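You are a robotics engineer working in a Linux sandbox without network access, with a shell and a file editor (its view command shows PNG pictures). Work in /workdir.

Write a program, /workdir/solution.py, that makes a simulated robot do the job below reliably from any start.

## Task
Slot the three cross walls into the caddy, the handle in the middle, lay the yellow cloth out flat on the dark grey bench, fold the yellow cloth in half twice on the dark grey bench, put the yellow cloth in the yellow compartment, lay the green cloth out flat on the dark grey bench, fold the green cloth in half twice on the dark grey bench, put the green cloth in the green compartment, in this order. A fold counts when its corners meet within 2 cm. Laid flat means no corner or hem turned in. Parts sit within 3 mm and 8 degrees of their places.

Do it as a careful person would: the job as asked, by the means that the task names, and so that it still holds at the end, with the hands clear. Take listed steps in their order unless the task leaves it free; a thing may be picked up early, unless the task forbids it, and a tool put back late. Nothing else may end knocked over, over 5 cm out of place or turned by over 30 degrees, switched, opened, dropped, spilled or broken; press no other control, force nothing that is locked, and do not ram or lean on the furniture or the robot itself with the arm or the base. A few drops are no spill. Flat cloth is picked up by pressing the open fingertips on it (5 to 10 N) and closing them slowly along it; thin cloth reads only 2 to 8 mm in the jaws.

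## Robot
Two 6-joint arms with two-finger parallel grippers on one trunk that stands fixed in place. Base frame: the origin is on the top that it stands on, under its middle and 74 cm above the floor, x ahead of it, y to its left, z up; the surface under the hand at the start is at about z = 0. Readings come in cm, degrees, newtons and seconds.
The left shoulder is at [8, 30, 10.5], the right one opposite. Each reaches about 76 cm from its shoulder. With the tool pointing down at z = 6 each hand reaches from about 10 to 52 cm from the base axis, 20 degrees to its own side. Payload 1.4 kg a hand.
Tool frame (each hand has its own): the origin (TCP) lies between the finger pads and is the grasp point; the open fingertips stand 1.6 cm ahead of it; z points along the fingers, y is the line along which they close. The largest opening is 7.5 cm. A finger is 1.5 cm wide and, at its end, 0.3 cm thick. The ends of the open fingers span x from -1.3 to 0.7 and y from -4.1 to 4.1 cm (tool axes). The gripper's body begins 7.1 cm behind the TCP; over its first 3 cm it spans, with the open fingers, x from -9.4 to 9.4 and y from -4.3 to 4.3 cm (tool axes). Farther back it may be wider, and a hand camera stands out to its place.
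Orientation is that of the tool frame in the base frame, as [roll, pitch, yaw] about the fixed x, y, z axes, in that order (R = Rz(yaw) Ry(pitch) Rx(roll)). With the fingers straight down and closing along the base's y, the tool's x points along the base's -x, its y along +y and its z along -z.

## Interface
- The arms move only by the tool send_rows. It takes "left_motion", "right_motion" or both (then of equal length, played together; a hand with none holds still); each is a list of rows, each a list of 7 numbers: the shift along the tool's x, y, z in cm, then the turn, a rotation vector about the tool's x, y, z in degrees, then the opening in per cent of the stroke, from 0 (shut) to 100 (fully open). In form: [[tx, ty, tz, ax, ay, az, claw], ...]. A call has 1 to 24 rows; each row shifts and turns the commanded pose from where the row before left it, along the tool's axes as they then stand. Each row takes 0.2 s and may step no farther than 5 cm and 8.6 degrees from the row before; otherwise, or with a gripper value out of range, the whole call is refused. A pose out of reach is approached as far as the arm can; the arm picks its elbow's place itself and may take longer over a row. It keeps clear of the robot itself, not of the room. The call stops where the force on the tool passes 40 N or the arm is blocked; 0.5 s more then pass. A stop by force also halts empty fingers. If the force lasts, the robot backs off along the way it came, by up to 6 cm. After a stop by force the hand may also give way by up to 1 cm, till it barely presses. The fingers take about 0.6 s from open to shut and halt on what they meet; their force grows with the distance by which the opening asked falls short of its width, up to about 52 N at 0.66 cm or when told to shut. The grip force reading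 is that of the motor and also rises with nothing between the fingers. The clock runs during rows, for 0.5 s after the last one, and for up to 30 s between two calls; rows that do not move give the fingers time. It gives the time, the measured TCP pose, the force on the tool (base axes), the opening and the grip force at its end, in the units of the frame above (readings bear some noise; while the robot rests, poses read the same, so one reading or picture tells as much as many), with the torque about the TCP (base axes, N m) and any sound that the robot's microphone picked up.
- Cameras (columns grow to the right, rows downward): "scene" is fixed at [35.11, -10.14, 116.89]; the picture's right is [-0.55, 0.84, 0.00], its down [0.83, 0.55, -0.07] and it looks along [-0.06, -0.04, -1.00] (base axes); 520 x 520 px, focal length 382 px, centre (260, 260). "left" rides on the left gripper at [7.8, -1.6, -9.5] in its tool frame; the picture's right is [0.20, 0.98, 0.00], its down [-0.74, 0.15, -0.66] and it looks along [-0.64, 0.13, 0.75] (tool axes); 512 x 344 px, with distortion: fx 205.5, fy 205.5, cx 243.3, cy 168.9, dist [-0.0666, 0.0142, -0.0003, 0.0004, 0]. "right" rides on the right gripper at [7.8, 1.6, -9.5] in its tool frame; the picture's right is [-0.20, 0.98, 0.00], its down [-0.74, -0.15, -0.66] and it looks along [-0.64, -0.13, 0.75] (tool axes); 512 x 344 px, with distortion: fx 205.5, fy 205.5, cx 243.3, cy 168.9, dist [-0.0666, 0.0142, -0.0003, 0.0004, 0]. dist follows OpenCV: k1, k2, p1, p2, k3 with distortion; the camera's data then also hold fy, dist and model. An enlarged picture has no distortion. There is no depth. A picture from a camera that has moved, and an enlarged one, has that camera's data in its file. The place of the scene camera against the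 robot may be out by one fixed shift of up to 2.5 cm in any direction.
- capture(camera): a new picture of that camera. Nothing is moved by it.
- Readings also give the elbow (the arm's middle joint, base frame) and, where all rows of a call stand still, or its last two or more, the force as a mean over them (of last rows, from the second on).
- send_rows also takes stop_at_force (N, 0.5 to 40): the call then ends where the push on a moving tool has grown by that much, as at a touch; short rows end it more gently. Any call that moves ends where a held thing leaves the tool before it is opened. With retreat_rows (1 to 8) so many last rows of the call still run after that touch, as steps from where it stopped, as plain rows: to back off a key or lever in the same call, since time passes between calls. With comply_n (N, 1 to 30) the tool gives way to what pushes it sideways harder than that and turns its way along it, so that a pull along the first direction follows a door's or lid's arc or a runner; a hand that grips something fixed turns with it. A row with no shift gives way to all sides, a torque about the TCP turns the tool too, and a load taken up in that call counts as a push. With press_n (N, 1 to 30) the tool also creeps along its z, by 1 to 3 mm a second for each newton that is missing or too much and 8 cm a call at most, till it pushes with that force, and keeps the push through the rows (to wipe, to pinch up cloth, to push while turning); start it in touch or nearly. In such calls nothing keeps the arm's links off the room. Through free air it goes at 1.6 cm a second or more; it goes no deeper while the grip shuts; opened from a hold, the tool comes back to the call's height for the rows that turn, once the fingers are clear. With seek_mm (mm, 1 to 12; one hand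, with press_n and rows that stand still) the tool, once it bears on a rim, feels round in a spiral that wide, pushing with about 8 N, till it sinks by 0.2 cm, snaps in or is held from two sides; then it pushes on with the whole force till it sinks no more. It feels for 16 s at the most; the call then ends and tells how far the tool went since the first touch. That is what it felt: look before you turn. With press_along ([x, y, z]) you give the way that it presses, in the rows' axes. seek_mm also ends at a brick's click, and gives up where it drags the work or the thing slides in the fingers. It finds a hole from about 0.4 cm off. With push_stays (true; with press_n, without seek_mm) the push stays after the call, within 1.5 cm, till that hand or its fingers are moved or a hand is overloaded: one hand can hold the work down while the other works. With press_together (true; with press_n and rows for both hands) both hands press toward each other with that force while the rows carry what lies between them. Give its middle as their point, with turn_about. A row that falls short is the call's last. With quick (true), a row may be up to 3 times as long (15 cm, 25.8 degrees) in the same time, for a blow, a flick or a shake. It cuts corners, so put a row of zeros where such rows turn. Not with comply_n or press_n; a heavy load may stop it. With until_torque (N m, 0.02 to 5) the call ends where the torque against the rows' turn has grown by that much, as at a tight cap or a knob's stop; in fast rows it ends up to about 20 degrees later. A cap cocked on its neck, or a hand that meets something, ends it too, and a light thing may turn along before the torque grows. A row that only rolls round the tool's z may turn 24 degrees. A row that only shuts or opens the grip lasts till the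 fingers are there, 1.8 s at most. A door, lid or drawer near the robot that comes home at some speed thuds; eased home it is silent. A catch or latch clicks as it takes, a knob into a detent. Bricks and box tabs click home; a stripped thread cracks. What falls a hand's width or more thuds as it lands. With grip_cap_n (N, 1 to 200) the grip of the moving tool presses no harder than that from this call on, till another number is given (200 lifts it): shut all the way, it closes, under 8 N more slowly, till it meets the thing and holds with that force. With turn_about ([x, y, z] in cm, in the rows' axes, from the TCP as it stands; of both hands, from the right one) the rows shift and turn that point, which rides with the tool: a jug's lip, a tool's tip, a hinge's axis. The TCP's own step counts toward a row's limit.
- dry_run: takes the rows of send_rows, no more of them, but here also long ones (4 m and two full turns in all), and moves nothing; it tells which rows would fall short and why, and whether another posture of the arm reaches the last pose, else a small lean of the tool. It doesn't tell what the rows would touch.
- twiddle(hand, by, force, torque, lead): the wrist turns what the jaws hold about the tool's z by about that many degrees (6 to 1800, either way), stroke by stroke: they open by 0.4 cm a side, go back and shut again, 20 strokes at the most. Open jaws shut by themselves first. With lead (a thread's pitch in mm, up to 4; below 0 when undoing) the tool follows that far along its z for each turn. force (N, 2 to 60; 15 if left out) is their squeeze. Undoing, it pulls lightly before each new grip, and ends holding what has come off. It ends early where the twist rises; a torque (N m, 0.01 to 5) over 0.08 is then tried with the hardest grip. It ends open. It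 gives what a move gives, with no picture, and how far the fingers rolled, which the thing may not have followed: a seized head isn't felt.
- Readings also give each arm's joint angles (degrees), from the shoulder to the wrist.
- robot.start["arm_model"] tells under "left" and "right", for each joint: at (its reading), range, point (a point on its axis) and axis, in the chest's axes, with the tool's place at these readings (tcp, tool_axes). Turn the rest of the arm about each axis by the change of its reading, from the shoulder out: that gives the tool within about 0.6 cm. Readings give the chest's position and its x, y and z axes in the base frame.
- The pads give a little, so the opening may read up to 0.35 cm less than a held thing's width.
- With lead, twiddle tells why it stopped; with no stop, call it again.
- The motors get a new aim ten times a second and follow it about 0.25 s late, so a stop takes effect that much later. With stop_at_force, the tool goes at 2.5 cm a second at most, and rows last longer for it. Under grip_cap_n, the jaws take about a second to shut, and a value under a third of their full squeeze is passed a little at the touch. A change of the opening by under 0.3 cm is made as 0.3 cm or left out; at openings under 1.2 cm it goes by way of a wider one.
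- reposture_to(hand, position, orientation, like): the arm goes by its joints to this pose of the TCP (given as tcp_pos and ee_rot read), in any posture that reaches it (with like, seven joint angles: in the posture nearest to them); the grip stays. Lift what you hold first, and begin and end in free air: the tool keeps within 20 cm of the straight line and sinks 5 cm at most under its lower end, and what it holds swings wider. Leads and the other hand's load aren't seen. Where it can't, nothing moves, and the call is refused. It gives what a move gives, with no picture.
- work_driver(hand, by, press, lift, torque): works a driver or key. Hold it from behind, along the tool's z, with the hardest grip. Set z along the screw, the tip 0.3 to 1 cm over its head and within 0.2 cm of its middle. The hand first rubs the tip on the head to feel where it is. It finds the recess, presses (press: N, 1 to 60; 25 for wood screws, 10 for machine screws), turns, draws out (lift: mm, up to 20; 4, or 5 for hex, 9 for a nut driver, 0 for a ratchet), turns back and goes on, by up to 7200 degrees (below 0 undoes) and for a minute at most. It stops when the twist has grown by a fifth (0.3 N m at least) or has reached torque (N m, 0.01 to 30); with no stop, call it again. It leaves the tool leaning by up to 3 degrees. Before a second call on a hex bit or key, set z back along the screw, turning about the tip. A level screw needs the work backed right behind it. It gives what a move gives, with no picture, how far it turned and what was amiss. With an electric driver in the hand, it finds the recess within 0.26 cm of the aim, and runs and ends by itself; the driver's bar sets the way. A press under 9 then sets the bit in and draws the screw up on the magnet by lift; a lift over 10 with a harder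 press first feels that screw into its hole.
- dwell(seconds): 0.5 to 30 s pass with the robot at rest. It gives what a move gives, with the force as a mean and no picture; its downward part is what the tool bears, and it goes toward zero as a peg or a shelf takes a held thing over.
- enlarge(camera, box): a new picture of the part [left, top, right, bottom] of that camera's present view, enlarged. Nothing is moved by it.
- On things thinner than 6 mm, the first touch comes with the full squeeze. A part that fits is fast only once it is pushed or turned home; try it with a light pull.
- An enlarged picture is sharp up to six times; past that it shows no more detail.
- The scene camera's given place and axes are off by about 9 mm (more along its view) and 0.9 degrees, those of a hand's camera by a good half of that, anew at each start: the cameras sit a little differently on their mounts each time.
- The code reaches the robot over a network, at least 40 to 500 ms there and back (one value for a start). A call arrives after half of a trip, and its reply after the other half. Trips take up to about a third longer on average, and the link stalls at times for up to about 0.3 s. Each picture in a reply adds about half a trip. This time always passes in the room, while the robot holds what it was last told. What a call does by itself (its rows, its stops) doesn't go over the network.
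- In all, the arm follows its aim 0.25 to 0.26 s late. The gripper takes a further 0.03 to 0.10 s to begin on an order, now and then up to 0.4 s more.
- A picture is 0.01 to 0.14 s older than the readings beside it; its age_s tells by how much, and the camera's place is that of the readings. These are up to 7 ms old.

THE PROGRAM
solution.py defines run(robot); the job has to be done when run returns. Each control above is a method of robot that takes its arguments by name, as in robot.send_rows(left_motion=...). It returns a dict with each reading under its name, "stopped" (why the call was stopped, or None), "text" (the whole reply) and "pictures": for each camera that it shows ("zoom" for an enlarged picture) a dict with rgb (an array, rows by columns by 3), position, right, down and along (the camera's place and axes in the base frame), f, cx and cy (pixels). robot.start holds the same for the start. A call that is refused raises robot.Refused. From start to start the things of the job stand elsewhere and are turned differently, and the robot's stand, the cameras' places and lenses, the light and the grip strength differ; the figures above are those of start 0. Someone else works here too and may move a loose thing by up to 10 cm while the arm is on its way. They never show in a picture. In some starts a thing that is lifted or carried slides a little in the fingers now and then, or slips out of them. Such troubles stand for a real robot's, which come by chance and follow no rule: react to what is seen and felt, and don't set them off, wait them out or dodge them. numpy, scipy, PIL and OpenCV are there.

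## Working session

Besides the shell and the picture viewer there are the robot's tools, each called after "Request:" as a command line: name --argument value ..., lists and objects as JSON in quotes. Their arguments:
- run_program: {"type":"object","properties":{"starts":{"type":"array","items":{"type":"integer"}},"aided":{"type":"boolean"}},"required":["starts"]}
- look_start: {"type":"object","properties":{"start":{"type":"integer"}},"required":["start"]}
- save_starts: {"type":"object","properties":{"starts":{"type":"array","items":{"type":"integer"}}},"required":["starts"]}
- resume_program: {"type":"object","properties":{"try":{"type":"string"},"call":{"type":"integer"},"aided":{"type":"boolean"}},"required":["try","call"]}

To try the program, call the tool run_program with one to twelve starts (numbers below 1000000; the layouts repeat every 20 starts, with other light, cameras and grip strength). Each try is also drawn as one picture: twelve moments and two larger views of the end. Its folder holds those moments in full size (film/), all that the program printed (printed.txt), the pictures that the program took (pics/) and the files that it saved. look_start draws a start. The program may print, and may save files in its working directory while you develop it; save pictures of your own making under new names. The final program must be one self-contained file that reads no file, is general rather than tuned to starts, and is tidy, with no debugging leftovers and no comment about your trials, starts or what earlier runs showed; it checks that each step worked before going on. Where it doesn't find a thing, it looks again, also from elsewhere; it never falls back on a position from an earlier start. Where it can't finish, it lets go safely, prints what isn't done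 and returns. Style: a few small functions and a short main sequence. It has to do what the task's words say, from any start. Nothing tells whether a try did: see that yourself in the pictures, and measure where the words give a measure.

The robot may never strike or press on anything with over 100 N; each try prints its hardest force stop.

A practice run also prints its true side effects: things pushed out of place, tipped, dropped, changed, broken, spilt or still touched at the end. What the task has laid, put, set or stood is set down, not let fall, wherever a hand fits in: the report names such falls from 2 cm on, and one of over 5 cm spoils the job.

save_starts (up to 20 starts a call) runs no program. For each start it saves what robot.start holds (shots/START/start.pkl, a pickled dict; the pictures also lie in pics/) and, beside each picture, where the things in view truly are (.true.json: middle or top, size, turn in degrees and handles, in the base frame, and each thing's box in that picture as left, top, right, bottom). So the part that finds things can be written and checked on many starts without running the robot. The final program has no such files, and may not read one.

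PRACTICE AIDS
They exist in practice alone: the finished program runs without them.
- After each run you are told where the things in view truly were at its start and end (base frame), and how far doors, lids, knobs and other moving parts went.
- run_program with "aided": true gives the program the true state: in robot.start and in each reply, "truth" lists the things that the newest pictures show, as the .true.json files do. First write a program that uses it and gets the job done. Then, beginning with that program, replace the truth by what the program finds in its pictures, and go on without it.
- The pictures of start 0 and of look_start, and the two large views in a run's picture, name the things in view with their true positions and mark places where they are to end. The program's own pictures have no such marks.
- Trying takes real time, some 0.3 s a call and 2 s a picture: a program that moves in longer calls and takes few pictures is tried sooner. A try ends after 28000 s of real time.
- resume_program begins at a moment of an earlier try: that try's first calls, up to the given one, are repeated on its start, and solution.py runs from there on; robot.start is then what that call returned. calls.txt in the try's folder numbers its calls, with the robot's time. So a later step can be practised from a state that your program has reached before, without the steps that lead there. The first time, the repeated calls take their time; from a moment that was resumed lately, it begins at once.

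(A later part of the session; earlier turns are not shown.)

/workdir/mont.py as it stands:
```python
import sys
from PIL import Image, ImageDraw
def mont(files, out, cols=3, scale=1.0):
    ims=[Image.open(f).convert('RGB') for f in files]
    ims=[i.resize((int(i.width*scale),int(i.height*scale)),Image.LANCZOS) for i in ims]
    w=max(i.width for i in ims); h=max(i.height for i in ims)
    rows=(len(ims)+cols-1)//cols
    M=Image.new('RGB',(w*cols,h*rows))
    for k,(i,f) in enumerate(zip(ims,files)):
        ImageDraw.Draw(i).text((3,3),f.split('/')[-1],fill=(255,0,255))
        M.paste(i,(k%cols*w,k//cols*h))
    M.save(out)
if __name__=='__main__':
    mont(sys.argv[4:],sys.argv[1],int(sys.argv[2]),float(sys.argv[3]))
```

```bash
cd /workdir; cat src/g_walls.py
```

```text
# ---------------------------------------------------------------- the walls

HOVER, WALL_OPENING, WALL_WIDTHS = 4.6, 2.6, (.25, .7)
BACK = -15.  # the hand keeps in front of this x, clear of the room's wall


def holds_wall(arm):
    return arm.opening == 0 and WALL_WIDTHS[0] < arm.width < WALL_WIDTHS[1]


def plan_grasp(cell, wall, goal):
    """The cost, the hand's pose on the wall and the turns of wall and goal, for the best grasp that suits both; or None."""
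    arm, found = cell.right, []
    spots = [(0, 0, 3.7), (2, 0, 3.7)] if wall.high[:, 2].max() > 4 else [(0, 0, 1.8)]
    for spot, lean, *flips in itertools.product(spots, range(0, 46, 3), (0, 180), (0, 180)):
        grasp = np.array(spot), tool(0, lean)
        ends = [(body.origin, body.axes @ turn(flip * UP)) for body, flip in zip((wall, goal), flips)]
        poses = [carried(grasp, ORIGIN, end) for end in ends]
        margin = min(arm.margin(*raised(pose, height)) for pose in poses for height in (0, HOVER + 1))
        lenses = [arm.eye.carried(ORIGIN, pose).origin for pose in poses]
        room = min(min(dist(lens, arm.base) - 9.8, cell.caddy.gap(lens) - 3) for lens in lenses)
        if margin > 4 and room > 0:
            found.append((lean + 30 * spot[0] + 10 * max(2 - room, 0) + max(18 - margin, 0), grasp, *flips))
    return min(found, key=lambda plan: plan[0], default=None)


def grip(arm, holder, pose, look_at, opening, widths):
    """Close the fingers at `pose` on a part of `holder`, corrected by what `look_at` makes of the hand's picture."""
    arm.move(*arm.route(*raised(pose, HOVER), 12, opening))
    pose = carried(pose, holder.pose, look_at(look(arm)).pose)
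    arm.move(*arm.route(*raised(pose, 2.5), 0)[-2:], step=2)
    arm.move(pose, step=1.3)
    settle(arm, tries=1)
    log(arm, 'before grip')  # dev
    arm.move((None, None, 0), (None, None, 0), grip=1.5)
    log(arm, 'gripped')  # dev
    if not widths[0] < arm.width < widths[1]:
        arm.move((None, None, opening), ())
        raise Lost('the fingers missed')
    return pose


def watch_slot(cell, goal):
    """Bring the left camera to where it sees the slot from the side, and find the caddy in its picture."""
    arm, corners = cell.left, np.r_[goal.corners(), goal.corners() + 7 * UP]
    arm.move(*arm.route(*viewpoint(arm, corners, lambda way: 2 * min(abs(way @ goal.axes[:, 1]), .7), clear=13), 13, 0))
    cell.watched = cell.caddy
    for points, off in ((None, .6), (np.r_[corners + 5 * X, corners - 5 * X], .15)):
        view = look(arm, points)
        cell.watched, share = fit(view, cell.watched, freedoms(view.origin, off * np.eye(3), 2 * off * np.eye(3)), cell.screens())
        note(f'   watch share {share:.2f} {cell.watched.origin - cell.caddy.origin} {turn_of(cell.watched.axes @ cell.caddy.axes.T)}')  # dev
        keep(view, [cell.watched], cell.screens())  # dev


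def sight_wall(cell, wall, caddy, doubt=1.):
    """The wall, which is in or over the caddy, where the left camera shows it along its length and in height."""
    corners = np.r_[wall.corners() + doubt * UP, wall.corners() * [1, 1, 0]]
    view = look(cell.left, np.r_[corners + 4 * X, corners - 4 * X])
    others = [wall.carried(caddy.pose, cell.watched.pose), *cell.screens()]
    fits = [fit(view, cell.watched, on_bench(cell.watched, off, off), others) for off in (.04, .4)]
    cell.watched, caddy_share = fits[fits[1][1] > 1.15 * fits[0][1]]
    keep(view, [cell.watched], others)  # dev
    view = view.carried(cell.watched.pose, caddy.pose)
    along, across, up = wall.axes.T
    ways = freedoms(cell.right.pose[0], [.6 * doubt * along, .03 * across, .4 * doubt * up], [2.5 * doubt * across, .2 * up])
    found, share, pivot = wall, 0., (cell.right.pose[0], np.eye(3))
    for tilt in (0, -3, 3, -7, 7, -11, 11):
        if abs(tilt) < 4 or share < 1.5 * SEEN:
            tilted = wall.carried(pivot, (pivot[0], turn(tilt * doubt * across)))
            found, share = max((found, share), fit(view, tilted, ways, [caddy, *cell.screens()]), key=lambda each: each[1])
            note(f'    tilt {tilt} share {share:.2f}')  # dev
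    note(f'   shares {fits[0][1]:.2f} {fits[1][1]:.2f} {share:.2f} moved {(found.origin - wall.origin) @ wall.axes} {turn_of(wall.axes.T @ found.axes)}')  # dev
    keep(view, [found], [caddy] + cell.screens())  # dev
    if share < SEEN:
        raise Lost('the wall is not to be seen')
    return found


def in_plane(wall, goal):
    """The wall, put in the plane of its slot."""
    tip, axes = carried(wall.pose, goal.pose, ORIGIN)
    return wall.placed(*carried((tip * [1, 0, 1], turn(turn_of(axes) * Y)), ORIGIN, goal.pose))


def offset_of(wall, goal):
    """How far the wall's worse end is from its goal along its length, across it and in height."""
    return np.abs([(wall.point(end, 0, 0) - goal.point(end, 0, 0)) @ goal.axes for end in (-10, 10)]).max(0)


def level_wall(cell, wall, gripped):
    """Press a wall that has tilted in the fingers on a free part of the bench, till it sits level again."""
    def room(stand):
        return min(body.gap(stand.point(x, 0, 2)) for body in (cell.caddy, cell.rest) for x in range(-18, 13, 3))

    arm, level = cell.right, wall.placed(gripped.axes @ (wall.origin @ wall.axes), gripped.axes)
    stands = [level.placed(at(arm.base + 32 * heading(angle)), turn(angle * UP)) for angle in range(30, -31, -5)]
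    pose = carried(ORIGIN, level.pose, max(stands, key=lambda stand: min(room(stand), 6)).pose)
    note('  levelling', pose[0])  # dev
    arm.move(*arm.route(*raised(pose, 7), pose[0][2] + 11), step=2.5, spin=5)
    arm.move(pose, step=.7)
    bear([arm], PRESS)
    log(arm, 'levelled')  # dev
    bear([arm], 0)
    return level


def align_wall(cell, wall, goal):
    """Bring the held wall right over its slot; gives the wall in the hand's axes and the caddy as the hand sees it."""
    arm = cell.right
    for attempt in range(5):
        caddy, pose = cell.locate(look(arm), cell.caddy, [wall.carried(ORIGIN, arm.pose)]), arm.pose
        if attempt == 1:
            wall = sight_wall(cell, wall.carried(ORIGIN, pose), caddy).carried(pose, ORIGIN)
        held, over = wall.carried(ORIGIN, pose), goal.placed(*raised(goal.carried(cell.caddy.pose, caddy.pose).pose, HOVER))
        note(f'  align off {offset_of(held, over)} true {true_wall(cell, goal)}')  # dev
        if attempt and (offset_of(held, over) < (.25, .2, .6)).all():
            break
        arm.move(carried(pose, held.pose, over.pose), step=1.5, spin=3)
        settle(arm, within=.1, tries=2)
    return wall, caddy


def enter_slot(cell, wall, seat, caddy, drift, twist):
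    """Lower the held wall, swaying it across the slot's mouth; tells whether both its ends went in."""
    arm, across = cell.right, seat.axes[:, 1]
    tip, axes = carried(ORIGIN, wall.pose, seat.pose)
    arm.move((tip + 2 * UP - drift * across, axes), step=.5)
    log(arm, 'mouth')  # dev
    sways = (1.9, 1, 1), (1.8, -1, -1), (1.7, 1, -1), (1.6, -1, 1), (1.3, 0, 0), (.9, 0, 0)
    arm.move(*[(tip + height * UP + (.45 * sway - drift) * across, turn(twist * swing * UP) @ axes)
               for height, sway, swing in sways], step=.4)
    log(arm, 'half down')  # dev
    if arm.pose[0][2] > tip[2] + 2.1:
        return False
    seen = sight_wall(cell, in_plane(wall.carried(ORIGIN, arm.pose), seat), caddy)
    note(f'  half off {offset_of(seen, seat)} {(seen.origin - seat.origin) @ seat.axes} true {true_wall(cell, seat)}')  # dev
    return offset_of(seen, seat)[2] < 2.1


def sink_wall(cell, wall, goal, seat):
    """Let the wall sink in its slots; while one end stays up, shift it toward the other. Tells whether it is home."""
    arm = cell.right
    for _ in range(4):
        arm.move((None, None, WALL_OPENING), (), raised(carried(ORIGIN, wall.pose, seat.pose), .4), grip=1)
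        caddy = cell.locate(look(arm), cell.caddy, [seat])
        seat = goal.carried(cell.caddy.pose, caddy.pose)
        seen = sight_wall(cell, seat.placed(*raised(seat.pose, .4)), caddy, 1.2)
        back, front = (seen.point(end, 0, 0)[2] - seat.origin[2] for end in (-9, 9))
        note(f'  sunk {back:.2f} {front:.2f} {(seen.origin - seat.origin) @ seat.axes} true {true_wall(cell, seat)}')  # dev
        if max(back, front) < .5:
            return True
        arm.move(raised(carried(ORIGIN, wall.pose, seat.pose), .4))
        arm.move((None, None, 0), (), grip=1.5)
        arm.move((arm.aim[0] + .8 * np.sign(back - front) * seat.axes[:, 0],), (), step=.2)
    return False


def seat_wall(cell, gripped, index, flip):
    """Bring a wall (given in the hand's axes, as it was gripped) home in its slot."""
    arm, goal, wall, drift = cell.right, cell.slot(index, flip), gripped, 0.
    watch_slot(cell, goal)
    tip, axes = carried(ORIGIN, wall.pose, goal.pose)
    arm.move(*arm.route(tip + (HOVER + 3) * UP, axes, tip[2] + 10), step=2.5, spin=5)
    if not holds_wall(arm):
        arm.move((tip + HOVER * UP, None, WALL_OPENING))
        if sink_wall(cell, wall, goal, goal.carried(cell.caddy.pose, cell.locate(look(arm), cell.caddy, [goal]).pose)):
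            return
        arm.move((tip + (HOVER + 1) * UP,), step=1)
    for attempt in range(9):
        wall = sight_wall(cell, wall.carried(ORIGIN, arm.pose), cell.caddy, 2.5).carried(arm.pose, ORIGIN)
        if np.linalg.norm(turn_of(gripped.axes.T @ wall.axes)) > 6.5 or (DEV.get('force') and DEV.pop('force')):
            wall = level_wall(cell, wall, gripped)
            tip, axes = carried(ORIGIN, wall.pose, goal.pose)
            arm.move(*arm.route(tip + (HOVER + 3) * UP, axes, tip[2] + 10), step=2.5, spin=5)
            continue
        wall, caddy = align_wall(cell, wall, goal)
        seat = goal.carried(cell.caddy.pose, caddy.pose)
        if enter_slot(cell, wall, seat, caddy, drift, min(2 * attempt, 2.5)) and sink_wall(cell, wall, goal, seat):
            return
        held = wall.carried(ORIGIN, arm.pose)
        seat = goal.carried(cell.caddy.pose, cell.locate(look(arm), cell.caddy, [held]).pose)
        drift = np.clip(drift + .6 * (held.origin - seat.origin) @ seat.axes[:, 1], -.35, .35)
        note(f'  stuck drift {drift:.2f} true {true_wall(cell, goal)}')  # dev
        tip, axes = carried(ORIGIN, wall.pose, seat.pose)
        arm.move((tip + 2 * UP, axes), (tip + (HOVER + 1) * UP,), step=1)
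    raise Trouble('a wall does not go down in its slot')


def choose_wall(cell, index):
    """The place in the rest of a wall for this slot, and the plan for it; an awkward rest is set straight first."""
    for attempt in range(2):
        plans = {place: plan for place in cell.waiting if bool(place) == bool(index)
                 if (plan := plan_grasp(cell, PLACES[place].placed(cell.rest.point(0, place, .5), cell.rest.axes), cell.slot(index)))}
        if plans:
            return min(plans.items(), key=lambda item: item[1][0])
        if attempt or not index:
            raise Trouble('no grasp suits both the rest and the slot')
        place = at([30, cell.caddy.origin[1] - 25])
        move_rest(cell, place, [angle for angle in range(0, 360, 20)
                                if plan_grasp(cell, END_WALL.placed(place + .5 * UP, turn(angle * UP)), cell.slot(index))])


def take_wall(cell, index):
    """Lift a wall for this slot out of the rest; gives it in the hand's axes, and the turn that it is to have in the slot."""
    arm = cell.right
    place, (_, grasp, turned, flip) = choose_wall(cell, index)
    note(f'== slot {index} place {place} grasp {grasp[0]} lean {np.degrees(np.arcsin(grasp[1][0, 2])):.0f}')  # dev
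    start = cell.rest.point(0, place, .5), cell.rest.axes @ turn(turned * UP)
    pose = grip(arm, cell.rest, carried(grasp, ORIGIN, start), lambda view: cell.locate(view, cell.rest, [cell.caddy]),
                WALL_OPENING, WALL_WIDTHS)
    arm.move(raised(pose, HOVER), step=1.5)
    cell.waiting.remove(place)
    cell.rest = rest_with(cell.waiting).placed(*cell.rest.pose)
    return PLACES[place].carried(grasp, ORIGIN), flip


def slot_wall(cell, index):
    """Take a wall from the rest and put it in this slot."""
    wall, flip = cell.persist(take_wall, index)
    cell.persist(seat_wall, wall, index, flip)
    cell.right.move(raised(cell.right.aim, 6), step=2)
    cell.slotted.append(index)
    note(f'  released {true_wall(cell, cell.slot(index))}')  # dev


def move_rest(cell, place, angles=range(0, 360, 15)):
    """Carry the rest, by one of its rails, to this place and one of these angles."""
    arm, rest, found = cell.right, cell.rest, []
    for rail, yaw, lean, goal in itertools.product((-4.8, 4.8), (-90, 90), (0, 10, 20), [turn(a * UP) for a in angles]):
        grasp = np.array([rail, 0, .75]), tool(yaw, lean)
        poses = [carried(grasp, ORIGIN, end) for end in (rest.pose, (place, goal))]
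        margin = min(arm.margin(*pose) for pose in poses)
        room = min(min(dist(pose[0], arm.base) - 6, dist(arm.eye.carried(ORIGIN, pose).origin, arm.base)) for pose in poses)
        rolls = [arm.attitude(*pose)[2] for pose in poses]
        back = min(tip[0] - abs(axes[0]) @ [9.4, 4.3, 0] for tip, axes in poses)
        found.append((min(margin, 6) + min(room, 14) + 3 * min(back - BACK, 0) - lean / 10 - np.ptp(rolls) / 90, len(found), *poses))
    _, _, start, end = max(found)
    note(f'== move rest {start[0]} {arm.attitude(*start)} -> {end[0]} {arm.attitude(*end)}')  # dev
    pose = grip(arm, rest, start, lambda view: cell.locate(view, rest, [cell.caddy]), 3.6, (1.2, 2))
    try:
        arm.move(*arm.route(*raised(end, 1), 2.6), step=2, spin=4)
        arm.move(raised(end, -.1), step=.8)
    finally:
        cell.rest = upright(rest.carried(start, arm.pose))
        arm.move((at(arm.aim[0], end[0][2] - .1),), (None, None, 3.6), (None, None, 3.6), (at(arm.aim[0], 6.7),), step=2, grip=1)
        cell.rest = upright(cell.locate(look(arm), cell.rest, [cell.caddy]))
```

```bash
cd /workdir; for s in 22 23 25 35; do echo "=== $s"; awk '/## rest/{exit} {print}' runs/061_start$s/log.txt | grep -E "^##|==|RETRY|SHIFT|levell|stuck|sunk|half off|released|STOP|shares|align off" | cut -c1-170 | head -60; done
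```

```text
=== 22
## wall0 call 14 t=34.5
== slot 0 place 0 grasp [0.  0.  3.7] lean 9
   shares 0.60 0.60 0.46 moved [-0.37 -0.   -0.17] [-0.    0.98  0.05]
  align off [1.18 0.41 3.22] true [-0.2 -0.6  7.5] yaw 0 tilt 2 z [7.6, 14.5] caddy [26.0, 5.5] 90.0
   shares 0.64 0.64 0.53 moved [-0.23  0.    0.36] [ 0.    0.58 -0.07]
  align off [0.26 0.29 0.62] true [-0.4 -0.2  5.1] yaw 0 tilt 0 z [5.5, 11.8] caddy [26.0, 5.5] 90.0
  align off [0.13 0.16 0.16] true [-0.2 -0.1  4.6] yaw -1 tilt 0 z [5.1, 11.4] caddy [26.0, 5.5] 90.0
   shares 0.62 0.62 0.43 moved [-0.7  -0.    0.35] [ 0.   10.8  -0.03]
  half off [0.68 0.01 4.07] [-0.54 -0.    2.41] true [-0.3 -0.1  2.2] yaw -2 tilt 9 z [1.2, 10.3] caddy [26.0, 5.5] 90.0
  stuck drift 0.13 true [-0.3 -0.1  2.2] yaw -1 tilt 9 z [1.2, 10.3] caddy [26.0, 5.5] 90.0
   shares 0.59 0.60 0.44 moved [-0.74  0.   -0.07] [-0.   10.95  0.  ]
  levelling [ 37.42 -38.42   3.75]
  levelled r t=102.4 c=47 real=172 tip=[ 37.62 -38.83   3.86] d=[ 0.19 -0.41  0.11] dR=[-0.8 -0.9 -0.4] F=[-1.5  0.1  8.3] w=0.42
   shares 0.59 0.60 0.43 moved [-0.04  0.   -0.03] [ 0.    3.95 -0.07]
  align off [0.59 0.53 3.34] true [-0.4 -0.1  7.2] yaw 0 tilt 5 z [6.8, 14.8] caddy [26.0, 5.5] 90.0
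   shares 0.62 0.63 0.53 moved [-0.17 -0.    0.35] [-0.    0.06 -0.1 ]
  align off [0.32 0.14 0.28] true [-0.2 -0.3  4.7] yaw 0 tilt 0 z [5.2, 11.5] caddy [26.0, 5.5] 90.0
  align off [0.05 0.02 0.19] true [-0.1 -0.1  4.7] yaw 0 tilt 0 z [5.1, 11.4] caddy [26.0, 5.5] 90.0
   shares 0.56 0.62 0.50 moved [-0.32 -0.   -0.21] [-0.    0.31  0.03]
  half off [0.65 0.01 1.03] [-0.65 -0.    0.93] true [ 0.1 -0.5  0.9] yaw 0 tilt 0 z [1.4, 7.7] caddy [26.1, 5.5] 90.0
   shares 0.55 0.64 0.45 moved [-0.45 -0.    0.16] [-0.    3.12  0.03]
  sunk 0.98 0.12 [-0.45 -0.    0.55] true [ 0.1 -0.4  0.5] yaw 0 tilt 3 z [0.5, 7.8] caddy [26.1, 5.5] 90.0
   shares 0.59 0.59 0.61 moved [ 0.09 -0.   -0.39] [-0.    0.1   0.03]
  sunk -0.06 0.08 [ 0.09 -0.    0.01] true [0.  0.1 0. ] yaw -1 tilt 0 z [0.5, 6.7] caddy [26.2, 5.5] 90.0
  released [0.  0.1 0. ] yaw -1 tilt 0 z [0.5, 6.7] caddy [26.2, 5.5] 90.0
## wall1 call 73 t=147.8
== slot 1 place -3.2 grasp [0.  0.  1.8] lean 27
   shares 0.56 0.57 0.47 moved [-0.27 -0.   -0.2 ] [ 0.    1.11 -0.01]
  align off [0.53 0.11 2.38] true [-0.1  -0.4   6.85] yaw 0 tilt 1 z [7.1, 11.0] caddy [26.2, 5.5] 90.0
   shares 0.52 0.54 0.48 moved [0.09 0.   0.14] [-0.   -0.28 -0.05]
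  align off [0.13 0.01 0.44] true [-0.1   0.    4.95] yaw -1 tilt 0 z [5.5, 9.0] caddy [26.2, 5.5] 90.0
  stuck drift -0.18 true [0.2  0.   2.25] yaw -1 tilt 2 z [2.6, 6.5] caddy [26.2, 5.7] 90.0
   shares 0.50 0.57 0.53 moved [-0.61 -0.   -0.29] [-0.    0.67 -0.  ]
  align off [0.66 0.16 1.53] true [-0.3  -0.2   6.15] yaw -1 tilt 1 z [6.5, 10.2] caddy [26.3, 5.7] 90.0
   shares 0.55 0.55 0.48 moved [0.7  0.   0.55] [-0.   -0.82 -0.05]
  align off [0.51 0.07 0.99] true [-0.2   0.5   5.45] yaw -1 tilt 0 z [5.9, 9.6] caddy [26.3, 5.7] 90.0
  align off [0.09 0.31 0.33] true [-0.4   0.    4.05] yaw 0 tilt 1 z [4.4, 8.2] caddy [26.3, 5.7] 90.0
  align off [0.08 0.11 0.17] true [-0.2   0.    4.45] yaw 0 tilt 1 z [4.8, 8.5] caddy [26.3, 5.7] 90.0
   shares 0.31 0.53 0.53 moved [ 0.2  -0.   -0.25] [-0.    6.63  0.01]
  half off [0.82 0.   2.71] [ 0.78 -0.    1.79] true [0.19 0.63 1.65] yaw 2 tilt 5 z [1.4, 6.5] caddy [26.2, 5.8] 89.0
  stuck drift -0.35 true [0.19 0.63 1.65] yaw 2 tilt 5 z [1.4, 6.5] caddy [26.2, 5.8] 89.0
   shares 0.58 0.58 0.54 moved [-0.76 -0.   -0.3 ] [0.   6.75 0.  ]
  levelling [ 37.47 -38.44   2.  ]
  levelled r t=236.1 c=121 real=361 tip=[ 37.66 -38.7    1.76] d=[ 0.18 -0.26 -0.23] dR=[-0.6 -0.3 -0.5] F=[ 0.5 -0.4  6.1] w=0.42
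   shares 0.58 0.58 0.67 moved [0.05 0.01 0.08] [ 0.    2.36 -0.08]
  align off [0.07 0.35 3.43] true [-0.3   0.42  7.95] yaw 1 tilt 2 z [8.2, 12.1] caddy [26.2, 5.8] 89.0
   shares 0.54 0.55 0.49 moved [0.3  0.   0.06] [ 0.   -0.41 -0.01]
  align off [0.64 0.06 0.8 ] true [-0.11  0.73  5.25] yaw 0 tilt 1 z [5.7, 9.4] caddy [26.2, 5.8] 89.0
  align off [0.21 0.02 0.21] true [-0.1   0.03  4.35] yaw 0 tilt 0 z [4.9, 8.4] caddy [26.2, 5.8] 89.0
   shares 0.51 0.54 0.54 moved [-0.03 -0.    0.21] [-0.    4.11  0.  ]
  half off [0.52 0.   2.64] [ 0.51 -0.    2.09] true [0.19 0.63 2.05] yaw 1 tilt 3 z [2.0, 6.5] caddy [26.2, 5.8] 89.0
  stuck drift -0.35 true [0.09 0.63 1.95] yaw 1 tilt 3 z [2.0, 6.4] caddy [26.2, 5.8] 89.0
   shares 0.56 0.57 0.56 moved [-0.67 -0.   -0.23] [0.   4.63 0.01]
  levelling [ 37.55 -38.46   2.16]
  levelled r t=282.7 c=145 real=415 tip=[ 37.48 -38.83   1.98] d=[-0.07 -0.37 -0.19] dR=[-0.6  0.1 -0.3] F=[0.9 0.  5.2] w=0.38
   shares 0.60 0.59 0.48 moved [0.16 0.   0.44] [ 0.    3.36 -0.06]
  align off [0.24 0.8  3.38] true [-0.6   0.32  7.55] yaw 1 tilt 3 z [7.6, 12.1] caddy [26.2, 5.8] 89.0
   shares 0.58 0.57 0.49 moved [ 0.34 -0.   -0.14] [ 0.   -0.24 -0.  ]
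  align off [0.45 0.08 0.35] true [-0.01  0.53  4.95] yaw 0 tilt 0 z [5.4, 8.9] caddy [26.2, 5.8] 89.0
  align off [0.33 0.41 0.93] true [0.4  0.44 5.55] yaw 0 tilt 2 z [5.9, 9.8] caddy [26.2, 5.8] 89.0
=== 23
## wall0 call 14 t=35.7
== slot 0 place 0 grasp [0.  0.  3.7] lean 12
   shares 0.60 0.60 0.43 moved [-0.54 -0.   -0.72] [-0.    0.23  0.03]
  align off [1.67 0.26 1.72] true [ 0.1 -0.6  6.3] yaw 0 tilt 3 z [6.3, 13.4] caddy [31.0, 5.5] 90.0
   shares 0.60 0.60 0.54 moved [0.24 0.01 0.88] [-0.    0.46 -0.01]
  align off [0.28 0.09 1.19] true [0.  0.3 5.7] yaw 0 tilt 0 z [6.2, 12.4] caddy [31.0, 5.5] 90.0
  align off [0.09 0.19 0.34] true [-0.2 -0.1  4.3] yaw 0 tilt 0 z [4.7, 11.0] caddy [31.0, 5.5] 90.0
   shares 0.65 0.65 0.44 moved [-0.18 -0.   -0.  ] [-0.    0.05  0.01]
  half off [0.16 0.   1.09] [-0.16 -0.    1.05] true [ 0.  -0.1  1. ] yaw 0 tilt 1 z [1.5, 7.8] caddy [31.0, 5.5] 90.0
   shares 0.64 0.65 0.58 moved [-0.07  0.   -0.37] [-0.    0.07  0.02]
  sunk -0.02 0.08 [-0.07  0.    0.03] true [ 0.  -0.1  0. ] yaw 0 tilt 0 z [0.5, 6.7] caddy [31.0, 5.5] 90.0
  released [ 0.  -0.1  0. ] yaw 0 tilt 0 z [0.5, 6.7] caddy [31.0, 5.5] 90.0
## wall1 call 44 t=93.6
== slot 1 place -3.2 grasp [0.  0.  1.8] lean 39
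   shares 0.53 0.52 0.52 moved [-0.76  0.01 -1.2 ] [ 0.    1.21 -0.  ]
  align off [1.32 0.41 0.85] true [-0.5  -0.5   6.15] yaw 0 tilt 2 z [6.3, 10.4] caddy [31.0, 5.5] 90.0
   shares 0.51 0.48 0.65 moved [ 0.42 -0.    0.9 ] [ 0.   -0.78 -0.  ]
  align off [0.47 0.06 0.87] true [-0.2   0.5   5.45] yaw 0 tilt 1 z [5.8, 9.5] caddy [31.0, 5.5] 90.0
  align off [0.02 0.13 0.52] true [-0.1   0.1   5.45] yaw -1 tilt 1 z [5.8, 9.7] caddy [31.0, 5.5] 90.0
  stuck drift -0.35 true [0.4  0.8  3.05] yaw 1 tilt 4 z [3.0, 7.6] caddy [30.8, 5.5] 90.0
   shares 0.56 0.51 0.62 moved [0.06 0.01 0.14] [-0.   -0.33 -0.07]
  align off [0.22 0.47 2.15] true [-0.7   0.    6.55] yaw 0 tilt 2 z [6.8, 10.9] caddy [30.8, 5.5] 90.0
   shares 0.49 0.43 0.63 moved [-0.14  0.    0.31] [-0.   -0.58 -0.05]
  align off [0.35 0.35 0.57] true [-0.4  -0.3   4.15] yaw 0 tilt 1 z [4.5, 8.2] caddy [30.8, 5.5] 90.0
  align off [0.41 0.12 0.72] true [-0.1  -0.3   4.25] yaw 0 tilt 1 z [4.7, 8.3] caddy [30.8, 5.5] 90.0
  align off [0.08 0.24 0.44] true [0.1  0.   5.05] yaw 0 tilt 0 z [5.6, 9.1] caddy [30.8, 5.5] 90.0
  align off [0.06 0.1  0.15] true [-0.3  -0.2   4.85] yaw 0 tilt 1 z [5.2, 8.9] caddy [30.8, 5.5] 90.0
   shares 0.51 0.47 0.55 moved [-0.2  -0.    0.24] [0.   4.07 0.04]
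  half off [0.28 0.01 2.63] [ 0.27 -0.    2.16] true [0.1  0.3  2.15] yaw 1 tilt 3 z [2.2, 6.5] caddy [30.8, 5.5] 90.0
  stuck drift -0.35 true [0.1  0.3  2.15] yaw 1 tilt 3 z [2.2, 6.5] caddy [30.8, 5.5] 90.0
   shares 0.53 0.50 0.62 moved [ 0.01 -0.   -0.35] [-0.    4.44  0.02]
  align off [0.17 0.23 1.97] true [-0.5  -0.3   6.05] yaw 0 tilt 3 z [6.0, 10.7] caddy [30.8, 5.5] 90.0
   shares 0.49 0.47 0.62 moved [-0.21  0.    0.34] [-0.   -0.86 -0.06]
  align off [0.33 0.18 0.28] true [-0.3  -0.4   4.45] yaw 0 tilt 1 z [4.8, 8.5] caddy [30.8, 5.5] 90.0
  align off [0.07 0.43 0.6 ] true [ 0.2  -0.2   5.25] yaw -1 tilt 0 z [5.7, 9.3] caddy [30.8, 5.5] 90.0
  align off [0.23 0.08 0.28] true [-0.3  -0.4   4.85] yaw 0 tilt 1 z [5.3, 8.9] caddy [30.8, 5.5] 90.0
   shares 0.48 0.44 0.53 moved [-0.33 -0.    0.14] [-0.    4.82  0.02]
  half off [0.03 0.   2.64] [ 0.01 -0.    1.99] true [0.2  0.1  1.95] yaw 1 tilt 4 z [1.9, 6.5] caddy [30.7, 5.5] 90.0
  stuck drift -0.35 true [ 0.   -0.2   1.35] yaw 0 tilt 4 z [1.2, 6.1] caddy [30.7, 5.5] 90.0
   shares 0.54 0.51 0.48 moved [-0.16 -0.01 -0.24] [-0.    5.04  0.03]
  levelling [ 38.35 -27.17   1.98]
  levelled r t=218.1 c=120 real=342 tip=[ 38.19 -27.39   1.68] d=[-0.16 -0.22 -0.31] dR=[-0.2  0.  -0.4] F=[1.2 1.1 5.5] w=0.39
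   shares 0.55 0.52 0.61 moved [-0.11 -0.01 -0.31] [-0.    1.82  0.01]
  align off [0.68 0.23 1.14] true [-0.1  -0.3   7.25] yaw 0 tilt 2 z [7.5, 11.5] caddy [30.7, 5.5] 90.0
   shares 0.53 0.50 0.61 moved [ 0.14 -0.    0.62] [ 0.   -0.49 -0.07]
  align off [0.53 0.21 1.4 ] true [0.1  0.4  5.95] yaw 0 tilt 1 z [6.3, 10.0] caddy [30.7, 5.5] 90.0
  align off [0.06 0.21 0.07] true [-0.4  -0.1   4.65] yaw 0 tilt 1 z [5.1, 8.7] caddy [30.7, 5.4] 90.0
  align off [0.13 0.36 0.51] true [-0.4  -0.2   4.25] yaw 0 tilt 1 z [4.6, 8.3] caddy [30.7, 5.4] 90.0
  align off [0.02 0.13 0.62] true [-0.2  -0.1   5.25] yaw 0 tilt 0 z [5.7, 9.3] caddy [30.7, 5.4] 90.0
  stuck drift -0.35 true [0.49 0.84 3.05] yaw 2 tilt 4 z [3.0, 7.6] caddy [30.7, 5.3] 89.0
   shares 0.48 0.49 0.53 moved [ 0.38 -0.01 -0.19] [0.   0.42 0.02]
  align off [0.34 0.19 1.55] true [-0.4  -0.08  6.15] yaw 1 tilt 1 z [6.5, 10.2] caddy [30.7, 5.3] 89.0
   shares 0.46 0.46 0.62 moved [-0.39 -0.    0.22] [-0.   -0.75 -0.03]
  align off [0.64 0.13 0.48] true [-0.29 -0.48  4.95] yaw 0 tilt 1 z [5.4, 9.1] caddy [30.7, 5.3] 89.0
  align off [0.33 0.35 0.66] true [-0.39 -0.18  4.15] yaw 0 tilt 2 z [4.4, 8.3] caddy [30.7, 5.3] 89.0
  align off [0.15 0.36 0.11] true [0.2  0.33 4.55] yaw 1 tilt 1 z [5.0, 8.6] caddy [30.7, 5.3] 89.0
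  align off [0.08 0.13 0.06] true [-0.2   0.12  4.55] yaw 0 tilt 0 z [5.0, 8.6] caddy [30.7, 5.3] 89.0
  stuck drift -0.35 true [0.2  0.33 2.35] yaw 2 tilt 2 z [2.7, 6.5] caddy [30.7, 5.2] 89.0
   shares 0.47 0.52 0.57 moved [ 0.43 -0.01 -0.49] [-0.    3.23  0.06]
  align off [0.44 0.21 1.77] true [-0.49 -0.18  6.05] yaw 1 tilt 2 z [6.2, 10.4] caddy [30.7, 5.2] 89.0
=== 25
## wall0 call 15 t=34.2
== slot 0 place 0 grasp [0.  0.  3.7] lean 9
   shares 0.60 0.60 0.43 moved [-0.22 -0.01 -0.89] [ 0.  -2.3  0.1]
  align off [0.66 0.63 1.99] true [-0.2 -0.2  6.7] yaw 0 tilt 2 z [6.9, 13.7] caddy [26.0, 5.5] 90.0
   shares 0.59 0.59 0.60 moved [0.02 0.01 0.29] [-0.    0.22 -0.11]
  align off [0.11 0.2  0.26] true [0.1 0.1 4.8] yaw 0 tilt 0 z [5.3, 11.5] caddy [26.0, 5.5] 90.0
  align off [0.12 0.19 0.26] true [-0.2 -0.2  4.8] yaw -1 tilt 0 z [5.3, 11.6] caddy [26.0, 5.5] 90.0
   shares 0.56 0.57 0.46 moved [-0.08 -0.   -0.1 ] [-0.   -0.07  0.02]
  half off [0.1  0.01 1.23] [-0.1  -0.    1.21] true [ 0.  -0.1  1.2] yaw 0 tilt 1 z [1.7, 7.9] caddy [26.0, 5.5] 90.0
   shares 0.57 0.58 0.58 moved [ 0.03  0.01 -0.36] [-0.   -0.03  0.02]
  sunk -0.00 0.09 [0.03 0.01 0.04] true [0. 0. 0.] yaw 0 tilt 0 z [0.5, 6.7] caddy [26.0, 5.5] 90.0
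  released [0. 0. 0.] yaw 0 tilt 0 z [0.5, 6.7] caddy [26.0, 5.5] 90.0
## wall1 call 44 t=81.4
== slot 1 place -3.2 grasp [0.  0.  1.8] lean 27
   shares 0.60 0.60 0.67 moved [-1.42  0.01 -0.48] [ 0.    1.55 -0.13]
  align off [1.99 0.39 2.35] true [-0.4  -1.4   6.75] yaw 0 tilt 2 z [6.8, 11.1] caddy [26.0, 5.5] 90.0
   shares 0.60 0.60 0.67 moved [ 0.1  -0.    0.26] [ 0.   -0.04 -0.05]
  align off [0.4  0.09 0.35] true [0.1  0.4  4.85] yaw 0 tilt 0 z [5.4, 8.9] caddy [26.0, 5.5] 90.0
  align off [0.1  0.1  0.68] true [-0.    0.4   5.05] yaw 0 tilt 1 z [5.5, 9.2] caddy [26.0, 5.5] 90.0
  align off [0.   0.75 1.28] true [-0.5   0.    3.55] yaw 0 tilt 2 z [3.8, 7.8] caddy [26.0, 5.5] 90.0
  align off [0.14 0.65 0.21] true [0.5  0.1  4.65] yaw 0 tilt 1 z [5.1, 8.7] caddy [26.0, 5.5] 90.0
   shares 0.47 0.49 0.79 moved [-0.01  0.    0.01] [0.   0.04 0.  ]
  half off [0.15 0.01 0.87] [0.15 0.   0.84] true [-0.    0.2   0.75] yaw 0 tilt 1 z [1.3, 4.8] caddy [26.0, 5.6] 90.0
   shares 0.58 0.60 0.73 moved [ 0.14  0.01 -0.32] [ 0.   -0.09 -0.01]
  sunk 0.04 0.11 [0.15 0.01 0.08] true [-0.    0.2   0.05] yaw 0 tilt 0 z [0.5, 4.0] caddy [26.0, 5.6] 90.0
  released [-0.    0.2   0.05] yaw 0 tilt 0 z [0.5, 4.0] caddy [26.0, 5.6] 90.0
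## wall-1 call 84 t=135.1
== slot -1 place 3.2 grasp [0.  0.  1.8] lean 0
   shares 0.63 0.63 0.03 moved [-1.35 -0.   -0.91] [ 0.   26.33 -0.  ]
RETRY seat_wall Lost('the wall is not to be seen')
   STOP 97 stopped (right hand): the held thing left the tool; the commanded pose is now the measured one
   shares 0.51 0.55 0.44 moved [-0.45  0.    0.25] [-0.    2.58  0.  ]
  sunk 0.99 0.31 [-0.45  0.    0.65] true [-0.2  -1.7   0.55] yaw 2 tilt 4 z [0.4, 5.2] caddy [26.0, 5.6] 90.0
   shares 0.56 0.59 0.50 moved [-0.47  0.    0.18] [-0.    3.06  0.  ]
  sunk 0.97 0.18 [-0.47  0.    0.58] true [ 0.   -1.1   0.55] yaw 1 tilt 3 z [0.4, 5.1] caddy [26.0, 5.6] 90.0
   shares 0.53 0.54 0.50 moved [-0.45  0.    0.22] [-0.    2.81 -0.02]
  sunk 0.98 0.25 [-0.45  0.    0.62] true [-0.2  -1.    0.55] yaw 1 tilt 3 z [0.4, 5.1] caddy [26.0, 5.6] 90.0
   shares 0.49 0.58 0.51 moved [-0.46  0.    0.23] [-0.    2.92 -0.  ]
  sunk 1.01 0.25 [-0.45  0.    0.63] true [-0.2  -1.    0.55] yaw 1 tilt 3 z [0.4, 5.1] caddy [26.0, 5.8] 90.0
   shares 0.42 0.59 0.59 moved [-1.51 -0.   -0.08] [-0.    1.46  0.04]
  align off [2.15 0.07 0.62] true [-0.07 -1.63  5.45] yaw 1 tilt 2 z [5.6, 9.7] caddy [26.0, 5.9] 89.0
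   shares 0.58 0.58 0.55 moved [0.62 0.   0.49] [-0.  0.  0.]
  align off [0.54 0.19 0.62] true [0.09 0.47 5.15] yaw 0 tilt 0 z [5.7, 9.2] caddy [26.0, 5.9] 89.0
  align off [0.23 0.15 0.22] true [ 0.   -0.33  4.45] yaw 0 tilt 1 z [4.9, 8.6] caddy [26.0, 5.9] 89.0
   shares 0.53 0.55 0.57 moved [-0.03  0.    0.14] [ 0.   -0.14  0.  ]
  half off [0.1  0.   1.23] [0.1  0.   1.13] true [-0.   -0.03  1.05] yaw 0 tilt 1 z [1.5, 5.2] caddy [26.0, 5.9] 89.0
   shares 0.56 0.57 0.58 moved [ 0.13  0.   -0.32] [-0.   -0.02  0.02]
  sunk 0.06 0.09 [0.13 0.   0.08] true [-0.   -0.03  0.05] yaw 0 tilt 0 z [0.5, 4.0] caddy [26.0, 5.9] 89.0
  released [-0.   -0.03  0.05] yaw 0 tilt 0 z [0.5, 4.0] caddy [26.0, 5.9] 89.0
=== 35
## wall0 call 14 t=29.6
== slot 0 place 0 grasp [0.  0.  3.7] lean 18
   shares 0.58 0.59 0.36 moved [-0.81  0.   -0.22] [ 0.    1.48 -0.02]
  align off [1.34 0.5  2.99] true [-0.1 -0.8  7.4] yaw -1 tilt 2 z [7.6, 14.4] caddy [31.0, 5.5] 90.0
   shares 0.63 0.65 0.52 moved [-0.12  0.    0.23] [-0.   -0.49 -0.04]
  align off [0.21 0.06 0.42] true [-0.1 -0.2  5. ] yaw -1 tilt 0 z [5.4, 11.7] caddy [31.0, 5.5] 90.0
   shares 0.62 0.64 0.58 moved [ 0.02 -0.01 -0.01] [0.   0.25 0.01]
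  half off [0.03 0.01 0.59] [ 0.03 -0.01  0.56] true [0.  0.  0.6] yaw 0 tilt 0 z [1.0, 7.3] caddy [31.0, 5.5] 90.0
   shares 0.61 0.61 0.38 moved [ 0.08 -0.   -0.38] [ 0.    0.11 -0.01]
  sunk -0.03 0.07 [ 0.08 -0.    0.02] true [0.  0.1 0. ] yaw 0 tilt 0 z [0.5, 6.7] caddy [31.0, 5.5] 90.0
  released [0.  0.1 0. ] yaw 0 tilt 0 z [0.5, 6.7] caddy [31.0, 5.5] 90.0
## wall1 call 39 t=69.4
== slot 1 place -3.2 grasp [0.  0.  1.8] lean 45
   shares 0.64 0.64 0.39 moved [-1.45 -0.    1.4 ] [-0.    0.48  0.01]
  align off [1.93 0.24 4.58] true [ 0.1  -2.2   7.25] yaw -1 tilt 2 z [7.4, 11.6] caddy [31.0, 5.5] 90.0
   shares 0.52 0.52 0.60 moved [-0.83 -0.   -1.58] [-0.    1.72  0.02]
  align off [0.35 0.51 1.54] true [ 0.4  -0.3   3.35] yaw 0 tilt 1 z [3.6, 7.5] caddy [31.0, 5.5] 90.0
  align off [0.42 0.07 0.1 ] true [-0.1   0.    4.55] yaw 0 tilt 0 z [5.0, 8.6] caddy [31.0, 5.5] 90.0
  align off [0.02 0.27 0.23] true [-0.3   0.3   4.35] yaw 0 tilt 1 z [4.8, 8.4] caddy [31.0, 5.5] 90.0
  align off [0.24 0.15 0.16] true [-0.    0.5   4.55] yaw 0 tilt 0 z [5.0, 8.6] caddy [31.0, 5.5] 90.0
   shares 0.53 0.53 0.57 moved [ 0.32 -0.    0.07] [-0.    0.01  0.  ]
  half off [0.5 0.  1.4] [ 0.5  -0.    1.32] true [-0.    0.4   1.25] yaw 0 tilt 1 z [1.6, 5.3] caddy [31.0, 5.5] 90.0
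   shares 0.42 0.44 0.77 moved [ 0.45 -0.    0.15] [ 0.   -3.11 -0.02]
  sunk -0.01 1.12 [ 0.46 -0.01  0.55] true [-0.    0.3   0.55] yaw 0 tilt 3 z [0.5, 5.1] caddy [31.0, 5.5] 90.0
RETRY seat_wall Lost('a part is not where it was')
   shares 0.25 0.31 0.52 moved [ 0.   -0.    0.72] [0.   0.   0.01]
  sunk 1.05 1.18 [ 0.01 -0.    1.12] true [-0.    0.    0.05] yaw 0 tilt 1 z [0.5, 4.0] caddy [31.0, 5.5] 90.0
   shares 0.29 0.35 0.55 moved [-0.03 -0.    0.72] [ 0.   -0.09 -0.01]
  sunk 1.07 1.16 [-0.03 -0.01  1.12] true [0.   0.   0.05] yaw 0 tilt 0 z [0.5, 4.0] caddy [31.2, 5.4] 90.0
   shares 0.21 0.22 0.51 moved [ 0.01 -0.    0.68] [ 0.   -0.11  0.  ]
  sunk 1.04 1.11 [ 0.01 -0.    1.08] true [-0.   -0.2   0.05] yaw 0 tilt 0 z [0.5, 4.0] caddy [31.1, 5.4] 90.0
   shares 0.28 0.32 0.56 moved [ 0.65 -0.    0.58] [-0.   -0.35 -0.02]
  sunk 0.91 1.06 [ 0.65 -0.01  0.98] true [0.   0.03 0.05] yaw 0 tilt 0 z [0.5, 4.0] caddy [31.0, 5.3] 89.0
   shares 0.22 0.48 0.54 moved [ 0.5  -0.   -1.06] [0.   0.83 0.01]
  align off [0.79 0.54 0.12] true [0.3  0.33 4.45] yaw 0 tilt 1 z [4.8, 8.6] caddy [30.8, 5.2] 89.0
   SHIFT cloth caddy [31.   5.5 90. ] [30.7  5.1 89. ] call 128
   shares 0.12 0.45 0.55 moved [-0.5   0.    0.08] [-0.   -0.18 -0.02]
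  align off [0.03 0.21 0.48] true [ 0.   -0.07  4.15] yaw 1 tilt 0 z [4.6, 8.1] caddy [30.7, 5.1] 89.0
  align off [0.02 0.16 0.33] true [ 0.01 -0.17  4.75] yaw 0 tilt 0 z [5.3, 8.8] caddy [30.7, 5.1] 89.0
   shares 0.39 0.40 0.92 moved [-0.01 -0.01 -0.1 ] [-0.    0.09  0.  ]
  half off [0.03 0.01 1.15] [-0.03 -0.01  1.13] true [-0.09 -0.17  1.15] yaw 0 tilt 0 z [1.6, 5.1] caddy [30.7, 5.1] 89.0
   shares 0.50 0.50 0.74 moved [-0.06 -0.   -0.34] [ 0.    0.03 -0.04]
  sunk 0.00 0.12 [-0.05  0.    0.06] true [-0.09 -0.17  0.05] yaw 0 tilt 0 z [0.5, 4.0] caddy [30.7, 5.1] 89.0
  released [-0.09 -0.17  0.05] yaw 0 tilt 0 z [0.5, 4.0] caddy [30.7, 5.1] 89.0
## wall-1 call 140 t=207.0
== slot -1 place 3.2 grasp [0.  0.  1.8] lean 6
   shares 0.61 0.61 0.50 moved [-1.06 -0.01 -0.47] [-0.    1.12  0.04]
  align off [1.7  0.31 2.89] true [ 0.21 -0.92  7.55] yaw 1 tilt 1 z [7.9, 11.7] caddy [30.7, 5.1] 89.0
   shares 0.69 0.70 0.55 moved [0.19 0.01 0.6 ] [-0.   -0.09 -0.06]
  align off [0.08 0.04 0.68] true [-0.11  0.17  5.25] yaw -1 tilt 0 z [5.6, 9.3] caddy [30.7, 5.1] 89.0
  align off [0.   0.17 0.1 ] true [-0.3  -0.13  4.55] yaw -1 tilt 0 z [5.0, 8.5] caddy [30.7, 5.1] 89.0
   shares 0.66 0.72 0.64 moved [-0.12  0.    0.03] [-0.   -0.2  -0.01]
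  half off [0.09 0.   1.11] [-0.09  0.    1.  ] true [-0.   -0.13  0.95] yaw 0 tilt 1 z [1.3, 5.0] caddy [30.7, 5.1] 89.0
   shares 0.70 0.73 0.61 moved [ 0.    0.   -0.34] [-0.   -0.    0.02]
  sunk 0.01 0.11 [0.01 0.   0.06] true [-0.   -0.03  0.05] yaw 0 tilt 0 z [0.5, 4.0] caddy [30.7, 5.1] 89.0
  released [-0.   -0.03  0.05] yaw 0 tilt 0 z [0.5, 4.0] caddy [30.7, 5.1] 89.0
```

```bash
cd /workdir; awk '/## wall-1/{p=1} /## rest/{exit} p' runs/061_start25/log.txt | cut -c1-200 | head -32; sed -n 84,104p runs/061_start25/calls.txt | cut -c1-220; ls runs/061_start25/k* | awk -F_ '{n=$3+0; if (n>=86 && n<=103) print}'
```

```text
## wall-1 call 84 t=135.1
== slot -1 place 3.2 grasp [0.  0.  1.8] lean 0
   locate share 0.55 moved [ 0.34 -0.48 -0.15] [-0.2  -0.08 -0.69]
  before grip r t=142.8 c=89 real=232 tip=[ 29.46 -16.7    2.08] d=[ 0.38  0.21 -0.06] dR=[ 0.5 -0.7  0. ] F=[-0.4  0.4  0.4] w=2.6
  gripped r t=144.2 c=90 real=233 tip=[ 29.43 -16.72   2.08] d=[ 0.36  0.19 -0.06] dR=[ 0.5 -0.7 -0.1] F=[1.  1.  2.2] w=0.42
   watch share 0.60 [ 0.16  0.23 -0.14] [0.11 0.24 0.03]
   watch share 0.64 [ 0.08  0.29 -0.1 ] [0.22 0.27 0.18]
    tilt 0 share 0.02
    tilt -3 share 0.02
    tilt 3 share 0.02
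    tilt -7 share 0.02
    tilt 7 share 0.03
    tilt -11 share 0.03
    tilt 11 share 0.03
   shares 0.63 0.63 0.03 moved [-1.35 -0.   -0.91] [ 0.   26.33 -0.  ]
RETRY seat_wall Lost('the wall is not to be seen')
   STOP 97 stopped (right hand): the held thing left the tool; the commanded pose is now the measured one
   locate share 0.57 moved [ 0.01 -0.6  -0.09] [0.02 0.03 0.07]
   watch share 0.49 [ 0.01 -0.12 -0.16] [-0.15  0.11 -0.37]
   watch share 0.52 [-0.06  0.1  -0.05] [ 0.16  0.06 -0.35]
   locate share 0.61 moved [-0.05  0.19  0.35] [0.48 0.05 0.26]
   locate share 0.66 moved [-0.2   0.23  0.25] [0.39 0.24 0.41]
    tilt 0 share 0.33
    tilt -3 share 0.33
    tilt 3 share 0.44
   shares 0.51 0.55 0.44 moved [-0.45  0.    0.25] [-0.    2.58  0.  ]
  sunk 0.99 0.31 [-0.45  0.    0.65] true [-0.2  -1.7   0.55] yaw 2 tilt 4 z [0.4, 5.2] caddy [26.0, 5.6] 90.0
   locate share 0.67 moved [-0.19  0.26  0.33] [0.53 0.3  0.41]
    tilt 0 share 0.50
    tilt -3 share 0.50
    tilt 3 share 0.50
   shares 0.56 0.59 0.50 moved [-0.47  0.    0.18] [-0.    3.06  0.  ]
84 135.1 s send_rows
85 138.9 s send_rows
86 139.1 s capture
87 140.6 s send_rows
88 141.6 s send_rows
89 142.8 s send_rows
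90 144.2 s send_rows
91 145.6 s send_rows
92 152.5 s send_rows
93 152.6 s capture
94 153.3 s enlarge
95 158.0 s send_rows
96 158.1 s enlarge
97 160.7 s reposture_to
98 161.6 s send_rows
99 162.4 s reposture_to
100 163.2 s send_rows
101 168.8 s send_rows
102 171.7 s send_rows
103 171.8 s capture
104 172.9 s enlarge
runs/061_start25/k033_86.jpg
runs/061_start25/k034_93.jpg
runs/061_start25/k035_94.jpg
runs/061_start25/k036_96.jpg
runs/061_start25/k037_96.jpg
```

```bash
cd /workdir; python3 mont.py v/m.png 3 1 runs/061_start25/k035_94.jpg runs/061_start25/k037_96.jpg $(ls runs/061_start25/k03[89]* runs/061_start25/k04[01]*); ls runs/061_start25/ | grep -v "^k\|^cp"; cat runs/061_start25/printed.txt | head -20
```

```text
calls.txt
film
film.png
log.txt
pics
printed.txt
rec.jsonl
solution.py
```

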